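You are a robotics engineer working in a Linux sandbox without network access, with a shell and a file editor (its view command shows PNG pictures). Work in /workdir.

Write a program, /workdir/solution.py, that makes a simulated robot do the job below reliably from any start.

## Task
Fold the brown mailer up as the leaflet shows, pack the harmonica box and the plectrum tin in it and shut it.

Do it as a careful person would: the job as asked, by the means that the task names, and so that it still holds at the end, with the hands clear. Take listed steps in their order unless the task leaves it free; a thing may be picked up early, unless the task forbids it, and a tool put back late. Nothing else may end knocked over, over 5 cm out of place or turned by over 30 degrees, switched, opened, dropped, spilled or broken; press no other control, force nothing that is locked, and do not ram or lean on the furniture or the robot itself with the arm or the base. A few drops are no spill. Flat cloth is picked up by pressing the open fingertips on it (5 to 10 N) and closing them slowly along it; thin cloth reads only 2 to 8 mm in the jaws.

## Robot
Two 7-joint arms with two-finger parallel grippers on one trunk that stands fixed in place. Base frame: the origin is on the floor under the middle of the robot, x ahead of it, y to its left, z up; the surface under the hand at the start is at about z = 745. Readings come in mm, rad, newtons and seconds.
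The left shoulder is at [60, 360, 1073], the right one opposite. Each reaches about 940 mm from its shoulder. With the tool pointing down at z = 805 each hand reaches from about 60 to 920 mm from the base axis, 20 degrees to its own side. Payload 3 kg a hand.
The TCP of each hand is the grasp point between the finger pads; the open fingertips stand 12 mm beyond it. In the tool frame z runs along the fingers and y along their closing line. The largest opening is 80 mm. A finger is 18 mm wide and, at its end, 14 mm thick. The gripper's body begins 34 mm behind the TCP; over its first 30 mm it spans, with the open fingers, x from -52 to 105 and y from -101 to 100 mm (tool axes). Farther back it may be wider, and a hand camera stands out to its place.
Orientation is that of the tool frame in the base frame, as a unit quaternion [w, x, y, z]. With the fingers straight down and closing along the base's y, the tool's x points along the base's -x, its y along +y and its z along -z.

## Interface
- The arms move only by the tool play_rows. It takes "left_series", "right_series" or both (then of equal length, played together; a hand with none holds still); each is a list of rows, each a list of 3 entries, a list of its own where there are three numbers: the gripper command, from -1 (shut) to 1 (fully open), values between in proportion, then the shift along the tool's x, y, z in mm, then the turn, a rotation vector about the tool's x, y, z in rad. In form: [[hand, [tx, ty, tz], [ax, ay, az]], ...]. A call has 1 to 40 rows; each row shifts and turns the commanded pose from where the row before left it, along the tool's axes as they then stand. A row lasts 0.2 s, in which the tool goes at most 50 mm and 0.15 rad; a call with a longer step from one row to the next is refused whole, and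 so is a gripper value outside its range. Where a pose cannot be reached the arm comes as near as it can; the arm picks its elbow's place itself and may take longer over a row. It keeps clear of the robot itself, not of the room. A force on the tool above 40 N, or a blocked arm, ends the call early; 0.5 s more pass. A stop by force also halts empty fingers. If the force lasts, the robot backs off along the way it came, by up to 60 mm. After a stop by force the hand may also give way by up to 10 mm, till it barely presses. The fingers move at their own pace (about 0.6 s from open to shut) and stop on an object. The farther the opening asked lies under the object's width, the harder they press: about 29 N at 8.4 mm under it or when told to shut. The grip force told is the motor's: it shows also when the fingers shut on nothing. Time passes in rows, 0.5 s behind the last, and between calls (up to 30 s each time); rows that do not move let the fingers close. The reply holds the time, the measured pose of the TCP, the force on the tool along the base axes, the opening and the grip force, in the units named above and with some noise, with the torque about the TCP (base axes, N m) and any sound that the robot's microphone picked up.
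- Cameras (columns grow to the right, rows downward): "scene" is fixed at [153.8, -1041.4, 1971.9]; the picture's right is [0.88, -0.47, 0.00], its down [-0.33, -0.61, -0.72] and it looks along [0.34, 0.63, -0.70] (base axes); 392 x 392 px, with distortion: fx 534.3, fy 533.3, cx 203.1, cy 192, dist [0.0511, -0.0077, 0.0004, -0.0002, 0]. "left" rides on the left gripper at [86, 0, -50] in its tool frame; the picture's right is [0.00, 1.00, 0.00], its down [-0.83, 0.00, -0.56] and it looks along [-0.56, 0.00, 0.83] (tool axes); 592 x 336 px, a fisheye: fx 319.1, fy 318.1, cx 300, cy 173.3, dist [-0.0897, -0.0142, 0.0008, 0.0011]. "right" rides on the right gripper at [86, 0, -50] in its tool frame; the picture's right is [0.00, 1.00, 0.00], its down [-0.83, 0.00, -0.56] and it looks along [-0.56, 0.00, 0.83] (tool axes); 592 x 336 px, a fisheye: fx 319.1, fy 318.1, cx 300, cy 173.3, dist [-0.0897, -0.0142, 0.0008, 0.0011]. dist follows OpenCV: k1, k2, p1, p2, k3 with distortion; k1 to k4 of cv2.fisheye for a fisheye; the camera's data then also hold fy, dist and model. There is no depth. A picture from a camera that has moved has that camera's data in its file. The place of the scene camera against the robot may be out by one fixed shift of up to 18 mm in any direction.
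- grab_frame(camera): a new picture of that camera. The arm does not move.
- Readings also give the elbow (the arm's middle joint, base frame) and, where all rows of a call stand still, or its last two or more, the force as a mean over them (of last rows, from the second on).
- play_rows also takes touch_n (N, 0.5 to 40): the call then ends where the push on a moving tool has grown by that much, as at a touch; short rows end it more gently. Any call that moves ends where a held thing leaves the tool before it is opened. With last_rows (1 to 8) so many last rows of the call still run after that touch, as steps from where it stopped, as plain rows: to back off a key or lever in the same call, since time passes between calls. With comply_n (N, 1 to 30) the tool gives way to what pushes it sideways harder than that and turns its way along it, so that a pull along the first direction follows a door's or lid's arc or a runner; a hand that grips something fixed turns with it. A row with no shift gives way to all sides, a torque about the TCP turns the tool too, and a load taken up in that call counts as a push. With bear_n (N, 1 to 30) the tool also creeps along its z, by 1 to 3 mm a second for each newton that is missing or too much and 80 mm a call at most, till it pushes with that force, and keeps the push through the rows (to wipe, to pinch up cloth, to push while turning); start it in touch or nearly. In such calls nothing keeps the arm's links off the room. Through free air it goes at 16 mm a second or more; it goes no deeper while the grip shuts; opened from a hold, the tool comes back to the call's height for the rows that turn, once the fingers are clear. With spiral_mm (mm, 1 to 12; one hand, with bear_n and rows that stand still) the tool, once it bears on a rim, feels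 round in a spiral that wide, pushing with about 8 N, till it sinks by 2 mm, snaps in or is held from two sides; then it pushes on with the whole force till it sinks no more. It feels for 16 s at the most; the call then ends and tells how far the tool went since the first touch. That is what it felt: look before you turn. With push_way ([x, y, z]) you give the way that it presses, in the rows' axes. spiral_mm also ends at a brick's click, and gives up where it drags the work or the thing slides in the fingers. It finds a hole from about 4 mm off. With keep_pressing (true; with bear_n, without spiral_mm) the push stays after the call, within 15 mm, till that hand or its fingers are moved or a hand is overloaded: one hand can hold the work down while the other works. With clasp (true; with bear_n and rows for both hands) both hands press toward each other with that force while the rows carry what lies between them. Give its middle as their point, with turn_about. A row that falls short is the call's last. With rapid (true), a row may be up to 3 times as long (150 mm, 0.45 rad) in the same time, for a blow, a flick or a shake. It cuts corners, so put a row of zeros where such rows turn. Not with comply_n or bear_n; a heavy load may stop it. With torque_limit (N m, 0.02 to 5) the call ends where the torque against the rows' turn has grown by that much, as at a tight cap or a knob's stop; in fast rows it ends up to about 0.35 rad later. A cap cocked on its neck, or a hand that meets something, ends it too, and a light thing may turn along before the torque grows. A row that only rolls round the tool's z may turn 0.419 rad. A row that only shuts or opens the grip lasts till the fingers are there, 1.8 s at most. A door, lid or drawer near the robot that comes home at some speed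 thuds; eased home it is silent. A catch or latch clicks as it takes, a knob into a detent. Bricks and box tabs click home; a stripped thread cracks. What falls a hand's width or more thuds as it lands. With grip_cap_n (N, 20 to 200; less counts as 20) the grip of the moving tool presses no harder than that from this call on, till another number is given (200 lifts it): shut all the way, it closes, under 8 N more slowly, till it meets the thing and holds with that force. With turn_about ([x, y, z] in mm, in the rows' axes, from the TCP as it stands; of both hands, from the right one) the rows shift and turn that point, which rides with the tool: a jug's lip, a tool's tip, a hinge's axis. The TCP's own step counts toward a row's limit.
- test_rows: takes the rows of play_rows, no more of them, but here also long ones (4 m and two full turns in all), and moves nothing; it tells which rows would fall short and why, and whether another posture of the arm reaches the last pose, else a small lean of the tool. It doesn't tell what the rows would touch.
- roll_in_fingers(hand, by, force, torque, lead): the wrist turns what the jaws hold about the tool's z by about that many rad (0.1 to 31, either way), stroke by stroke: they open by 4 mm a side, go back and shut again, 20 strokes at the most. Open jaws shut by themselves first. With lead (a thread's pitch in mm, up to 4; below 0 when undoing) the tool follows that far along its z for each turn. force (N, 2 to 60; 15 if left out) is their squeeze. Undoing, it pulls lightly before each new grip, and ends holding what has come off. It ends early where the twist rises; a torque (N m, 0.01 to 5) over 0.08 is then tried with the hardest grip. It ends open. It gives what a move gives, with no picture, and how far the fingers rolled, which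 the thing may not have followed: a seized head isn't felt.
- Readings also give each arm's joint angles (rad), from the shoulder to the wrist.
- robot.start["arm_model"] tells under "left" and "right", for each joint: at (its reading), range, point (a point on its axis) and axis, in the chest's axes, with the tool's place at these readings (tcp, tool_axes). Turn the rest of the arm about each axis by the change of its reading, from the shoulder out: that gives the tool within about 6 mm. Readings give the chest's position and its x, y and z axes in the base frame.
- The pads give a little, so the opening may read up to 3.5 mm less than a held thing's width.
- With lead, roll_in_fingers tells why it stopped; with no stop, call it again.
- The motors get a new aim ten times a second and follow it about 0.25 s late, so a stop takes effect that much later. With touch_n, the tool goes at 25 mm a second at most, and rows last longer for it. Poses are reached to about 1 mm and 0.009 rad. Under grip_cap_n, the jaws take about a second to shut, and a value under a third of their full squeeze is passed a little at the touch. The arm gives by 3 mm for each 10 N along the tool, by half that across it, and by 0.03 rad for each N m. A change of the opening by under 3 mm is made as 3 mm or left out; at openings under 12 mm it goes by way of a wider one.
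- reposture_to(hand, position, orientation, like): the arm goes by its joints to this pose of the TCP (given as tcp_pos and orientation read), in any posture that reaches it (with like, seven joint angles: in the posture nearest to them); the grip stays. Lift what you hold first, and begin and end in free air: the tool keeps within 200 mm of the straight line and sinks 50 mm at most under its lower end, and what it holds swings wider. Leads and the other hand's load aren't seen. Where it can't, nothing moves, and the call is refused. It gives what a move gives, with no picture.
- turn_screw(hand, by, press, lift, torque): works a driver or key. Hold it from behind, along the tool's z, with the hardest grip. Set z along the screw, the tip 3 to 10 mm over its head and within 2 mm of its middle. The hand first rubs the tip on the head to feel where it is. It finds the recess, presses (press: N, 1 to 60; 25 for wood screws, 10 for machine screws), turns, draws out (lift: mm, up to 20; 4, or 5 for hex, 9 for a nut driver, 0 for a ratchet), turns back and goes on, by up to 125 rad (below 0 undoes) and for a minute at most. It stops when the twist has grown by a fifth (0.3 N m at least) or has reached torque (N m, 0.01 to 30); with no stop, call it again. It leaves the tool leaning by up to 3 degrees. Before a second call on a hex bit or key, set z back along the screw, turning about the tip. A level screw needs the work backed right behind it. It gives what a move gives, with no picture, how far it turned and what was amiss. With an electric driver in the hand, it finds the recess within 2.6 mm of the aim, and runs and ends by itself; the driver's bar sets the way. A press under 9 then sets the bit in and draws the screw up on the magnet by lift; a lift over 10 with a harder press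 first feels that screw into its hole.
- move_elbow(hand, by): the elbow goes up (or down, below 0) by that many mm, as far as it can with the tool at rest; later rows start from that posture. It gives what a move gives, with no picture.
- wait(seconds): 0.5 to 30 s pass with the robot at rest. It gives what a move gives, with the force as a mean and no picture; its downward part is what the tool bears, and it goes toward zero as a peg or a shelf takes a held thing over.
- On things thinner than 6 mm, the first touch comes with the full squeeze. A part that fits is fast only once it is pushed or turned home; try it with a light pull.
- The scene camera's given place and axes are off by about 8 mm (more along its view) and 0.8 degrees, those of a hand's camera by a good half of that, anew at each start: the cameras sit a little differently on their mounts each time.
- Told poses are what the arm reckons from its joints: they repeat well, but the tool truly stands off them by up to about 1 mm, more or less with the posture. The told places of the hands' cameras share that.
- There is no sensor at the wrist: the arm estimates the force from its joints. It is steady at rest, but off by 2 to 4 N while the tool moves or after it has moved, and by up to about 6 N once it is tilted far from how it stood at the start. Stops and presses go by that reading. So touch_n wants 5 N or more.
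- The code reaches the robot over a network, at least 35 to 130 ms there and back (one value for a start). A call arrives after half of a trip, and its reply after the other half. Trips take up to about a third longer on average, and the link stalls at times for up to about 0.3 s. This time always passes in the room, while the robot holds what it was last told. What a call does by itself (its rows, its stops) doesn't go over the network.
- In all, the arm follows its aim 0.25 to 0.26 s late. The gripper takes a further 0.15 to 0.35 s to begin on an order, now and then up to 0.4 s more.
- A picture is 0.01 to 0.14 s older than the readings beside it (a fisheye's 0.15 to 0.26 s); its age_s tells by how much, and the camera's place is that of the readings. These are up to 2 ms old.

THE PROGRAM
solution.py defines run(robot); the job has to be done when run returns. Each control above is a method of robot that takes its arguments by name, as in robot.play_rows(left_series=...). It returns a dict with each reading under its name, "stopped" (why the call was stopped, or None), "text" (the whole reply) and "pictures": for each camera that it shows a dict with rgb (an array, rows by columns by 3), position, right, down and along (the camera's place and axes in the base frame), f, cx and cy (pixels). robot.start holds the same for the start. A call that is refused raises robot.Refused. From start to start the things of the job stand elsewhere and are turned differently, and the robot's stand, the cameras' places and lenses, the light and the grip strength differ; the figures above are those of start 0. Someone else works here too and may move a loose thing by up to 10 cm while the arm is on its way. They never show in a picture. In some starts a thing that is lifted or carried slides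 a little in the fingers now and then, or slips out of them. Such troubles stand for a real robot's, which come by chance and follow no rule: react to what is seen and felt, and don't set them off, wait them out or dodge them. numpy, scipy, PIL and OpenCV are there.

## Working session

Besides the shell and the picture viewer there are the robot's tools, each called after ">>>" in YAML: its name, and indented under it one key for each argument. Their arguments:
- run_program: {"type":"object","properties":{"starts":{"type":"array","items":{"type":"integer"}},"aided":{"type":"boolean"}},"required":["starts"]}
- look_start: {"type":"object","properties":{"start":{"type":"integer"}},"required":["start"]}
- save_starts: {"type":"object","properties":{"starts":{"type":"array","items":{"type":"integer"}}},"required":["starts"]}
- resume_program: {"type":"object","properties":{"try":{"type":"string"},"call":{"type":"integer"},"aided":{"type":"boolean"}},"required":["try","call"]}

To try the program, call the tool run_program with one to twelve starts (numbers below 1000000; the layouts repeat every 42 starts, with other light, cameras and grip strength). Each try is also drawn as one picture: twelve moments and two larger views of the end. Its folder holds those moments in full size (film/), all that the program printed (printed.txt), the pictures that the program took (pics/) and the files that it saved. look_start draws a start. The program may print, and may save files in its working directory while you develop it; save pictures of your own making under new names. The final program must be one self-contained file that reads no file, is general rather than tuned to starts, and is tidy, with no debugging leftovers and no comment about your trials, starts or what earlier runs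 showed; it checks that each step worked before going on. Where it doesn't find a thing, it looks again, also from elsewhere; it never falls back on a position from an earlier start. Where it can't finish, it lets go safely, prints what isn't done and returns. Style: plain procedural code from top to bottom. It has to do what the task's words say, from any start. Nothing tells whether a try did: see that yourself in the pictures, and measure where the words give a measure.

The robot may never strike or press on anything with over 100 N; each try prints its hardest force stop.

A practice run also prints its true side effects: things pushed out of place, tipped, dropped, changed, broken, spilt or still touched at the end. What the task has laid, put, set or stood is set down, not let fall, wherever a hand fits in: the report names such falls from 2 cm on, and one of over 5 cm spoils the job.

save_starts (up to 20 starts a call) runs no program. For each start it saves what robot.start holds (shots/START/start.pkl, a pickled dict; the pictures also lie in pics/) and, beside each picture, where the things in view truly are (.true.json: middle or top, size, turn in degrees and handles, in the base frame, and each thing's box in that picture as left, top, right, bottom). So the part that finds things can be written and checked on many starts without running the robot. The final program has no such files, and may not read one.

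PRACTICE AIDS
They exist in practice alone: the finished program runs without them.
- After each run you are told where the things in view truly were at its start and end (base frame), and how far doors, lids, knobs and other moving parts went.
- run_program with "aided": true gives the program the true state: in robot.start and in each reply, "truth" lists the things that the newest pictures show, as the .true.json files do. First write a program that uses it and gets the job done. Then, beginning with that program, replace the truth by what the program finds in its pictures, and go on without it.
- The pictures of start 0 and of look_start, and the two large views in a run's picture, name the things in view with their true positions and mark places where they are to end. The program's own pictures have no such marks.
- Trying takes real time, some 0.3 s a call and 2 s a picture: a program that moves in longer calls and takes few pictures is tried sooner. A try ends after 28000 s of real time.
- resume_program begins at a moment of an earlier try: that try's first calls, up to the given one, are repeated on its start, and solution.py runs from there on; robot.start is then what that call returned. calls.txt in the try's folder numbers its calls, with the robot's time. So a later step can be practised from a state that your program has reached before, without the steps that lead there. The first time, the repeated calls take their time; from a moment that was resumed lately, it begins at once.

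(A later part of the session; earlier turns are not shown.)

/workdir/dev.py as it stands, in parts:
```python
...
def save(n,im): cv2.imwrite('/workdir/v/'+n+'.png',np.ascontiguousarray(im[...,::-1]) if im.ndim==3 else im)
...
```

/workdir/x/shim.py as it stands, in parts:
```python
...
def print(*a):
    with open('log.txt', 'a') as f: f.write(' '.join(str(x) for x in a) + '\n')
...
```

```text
truly, parts that move: brown mailer right back ear turns from 90 (shut) to 0 (open) degrees: 0 at the start, -0.7 to 168.8 on the way, 89.5 at the end; brown mailer right lid wing turns from 90 (shut) to 0 (open) degrees: 0 at the start, 0 to 172 on the way, 94.3 at the end; brown mailer right inner wall turns from 90 (shut) to 0 (open) degrees: 0 at the start, -0.7 to 110.2 on the way, 91.4 at the end; brown mailer left front ear turns from 90 (shut) to 0 (open) degrees: -0 at the start, -0 to 155.1 on the way, 89.5 at the end; brown mailer right wall top turns from 90 (shut) to 0 (open) degrees: 0 at the start, -0.9 to 91 on the way, 87.9 at the end; brown mailer left wall top turns from 90 (shut) to 0 (open) degrees: 0 at the start, -0.9 to 99.2 on the way, 89.4 at the end; brown mailer left outer wall turns from 90 (shut) to 0 (open) degrees: -0 at the start, -2.6 to 90.5 on the way, 89.6 at the end; brown mailer left inner wall turns from 90 (shut) to 0 (open) degrees: 0 at the start, -0.6 to 105.2 on the way, 90 at the end
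The mailer is folded, packed and shut.

start 584562: the program ran to its end; ended at 726 s after 321 calls; force stops 0; side effects: none; picture: runs/084_start584562/film.png
truly, at the start (base frame, mm): brown mailer middle [577.0, -133.0, 746.0], turned -83.0 degrees; harmonica box middle [642.0, 268.0, 756.0], turned 16.0 degrees; brown mailer inside top [581.0, -133.0, 748.0], turned -83.0 degrees; plectrum tin middle [717.0, -340.0, 754.0], turned 65.0 degrees; brown mailer left inner wall middle [554.0, 54.0, 746.0], turned to 0.0 degrees (shut 90.0, open 0.0); brown mailer left wall top middle [558.0, 20.0, 746.0], turned to 0.0 degrees (shut 90.0, open 0.0); brown mailer left front ear middle [478.0, -34.0, 746.0], turned to -0.0 degrees (shut 90.0, open 0.0); brown mailer left outer wall middle [563.0, -14.0, 746.0], turned to -0.0 degrees (shut 90.0, open 0.0); brown mailer left back ear middle [650.0, -14.0, 746.0], turned to 0.0 degrees (shut 90.0, open 0.0); brown mailer front wall middle [490.0, -144.0, 746.0], turned to 0.0 degrees (shut 90.0, open 0.0); brown mailer right front ear middle [504.0, -253.0, 746.0], turned to -0.0 degrees (shut 90.0, open 0.0); brown mailer right outer wall middle [591.0, -253.0, 746.0], turned to -0.0 degrees (shut 90.0, open 0.0); brown mailer right wall top middle [595.0, -287.0, 746.0], turned to 0.0 degrees (shut 90.0, open 0.0); brown mailer right inner wall middle [599.0, -321.0, 746.0], turned to 0.0 degrees (shut 90.0, open 0.0); brown mailer back wall middle [664.0, -123.0, 746.0], turned to -0.0 degrees (shut 90.0, open 0.0); brown mailer left lid wing middle [738.0, -13.0, 746.0], turned to 0.0 degrees (shut 90.0, open 0.0)
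truly, at the end (base frame, mm): brown mailer left wall top middle [474.0, 87.0, 810.0], turned to 88.7 degrees (shut 90.0, open 0.0); brown mailer right wall top middle [481.0, -83.0, 810.0], turned to 87.8 degrees (shut 90.0, open 0.0); brown mailer left lid wing middle [475.0, 77.0, 786.0], turned to 94.5 degrees (shut 90.0, open 0.0); brown mailer left outer wall middle [474.0, 90.0, 778.0], turned to 89.6 degrees (shut 90.0, open 0.0); brown mailer right lid wing middle [481.0, -74.0, 786.0], turned to 92.8 degrees (shut 90.0, open 0.0); brown mailer left inner wall middle [474.0, 83.0, 779.0], turned to 90.7 degrees (shut 90.0, open 0.0); brown mailer right outer wall middle [481.0, -87.0, 778.0], turned to 89.6 degrees (shut 90.0, open 0.0); brown mailer right inner wall middle [481.0, -80.0, 779.0], turned to 91.6 degrees (shut 90.0, open 0.0); brown mailer lid middle [478.0, 2.0, 809.0], turned to 89.6 degrees (shut 90.0, open 0.0); brown mailer tuck flap middle [424.0, -1.0, 780.0], turned to 90.0 degrees (shut 90.0, open 0.0); brown mailer front wall middle [421.0, -1.0, 778.0], turned to 89.2 degrees (shut 90.0, open 0.0); brown mailer back wall middle [534.0, 4.0, 778.0], turned to 91.1 degrees (shut 90.0, open 0.0); reel nut middle [490.0, -455.0, 752.0], turned -90.0 degrees; reel table middle [565.0, -470.0, 752.0], turned -90.0 degrees; roller cap middle [510.0, -550.0, 751.0], turned -90.0 degrees
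truly, parts that move: brown mailer left inner wall turns from 90 (shut) to 0 (open) degrees: 0 at the start, -0.9 to 110.8 on the way, 90.7 at the end; brown mailer left wall top turns from 90 (shut) to 0 (open) degrees: 0 at the start, -1.1 to 99.2 on the way, 88.7 at the end; brown mailer left front ear turns from 90 (shut) to 0 (open) degrees: -0 at the start, -0 to 157.3 on the way, 89.5 at the end; brown mailer left outer wall turns from 90 (shut) to 0 (open) degrees: -0 at the start, -2.7 to 90.5 on the way, 89.6 at the end; brown mailer left back ear turns from 90 (shut) to 0 (open) degrees: 0 at the start, -0.8 to 172 on the way, 89.5 at the end; brown mailer front wall turns from 90 (shut) to 0 (open) degrees: 0 at the start, -6.2 to 124 on the way, 89.2 at the end; brown mailer right front ear turns from 90 (shut) to 0 (open) degrees: -0 at the start, -0 to 154.7 on the way, 89.5 at the end; brown mailer right outer wall turns from 90 (shut) to 0 (open) degrees: -0 at the start, -2.7 to 90.5 on the way, 89.6 at the end
The mailer is folded, packed and shut.
```

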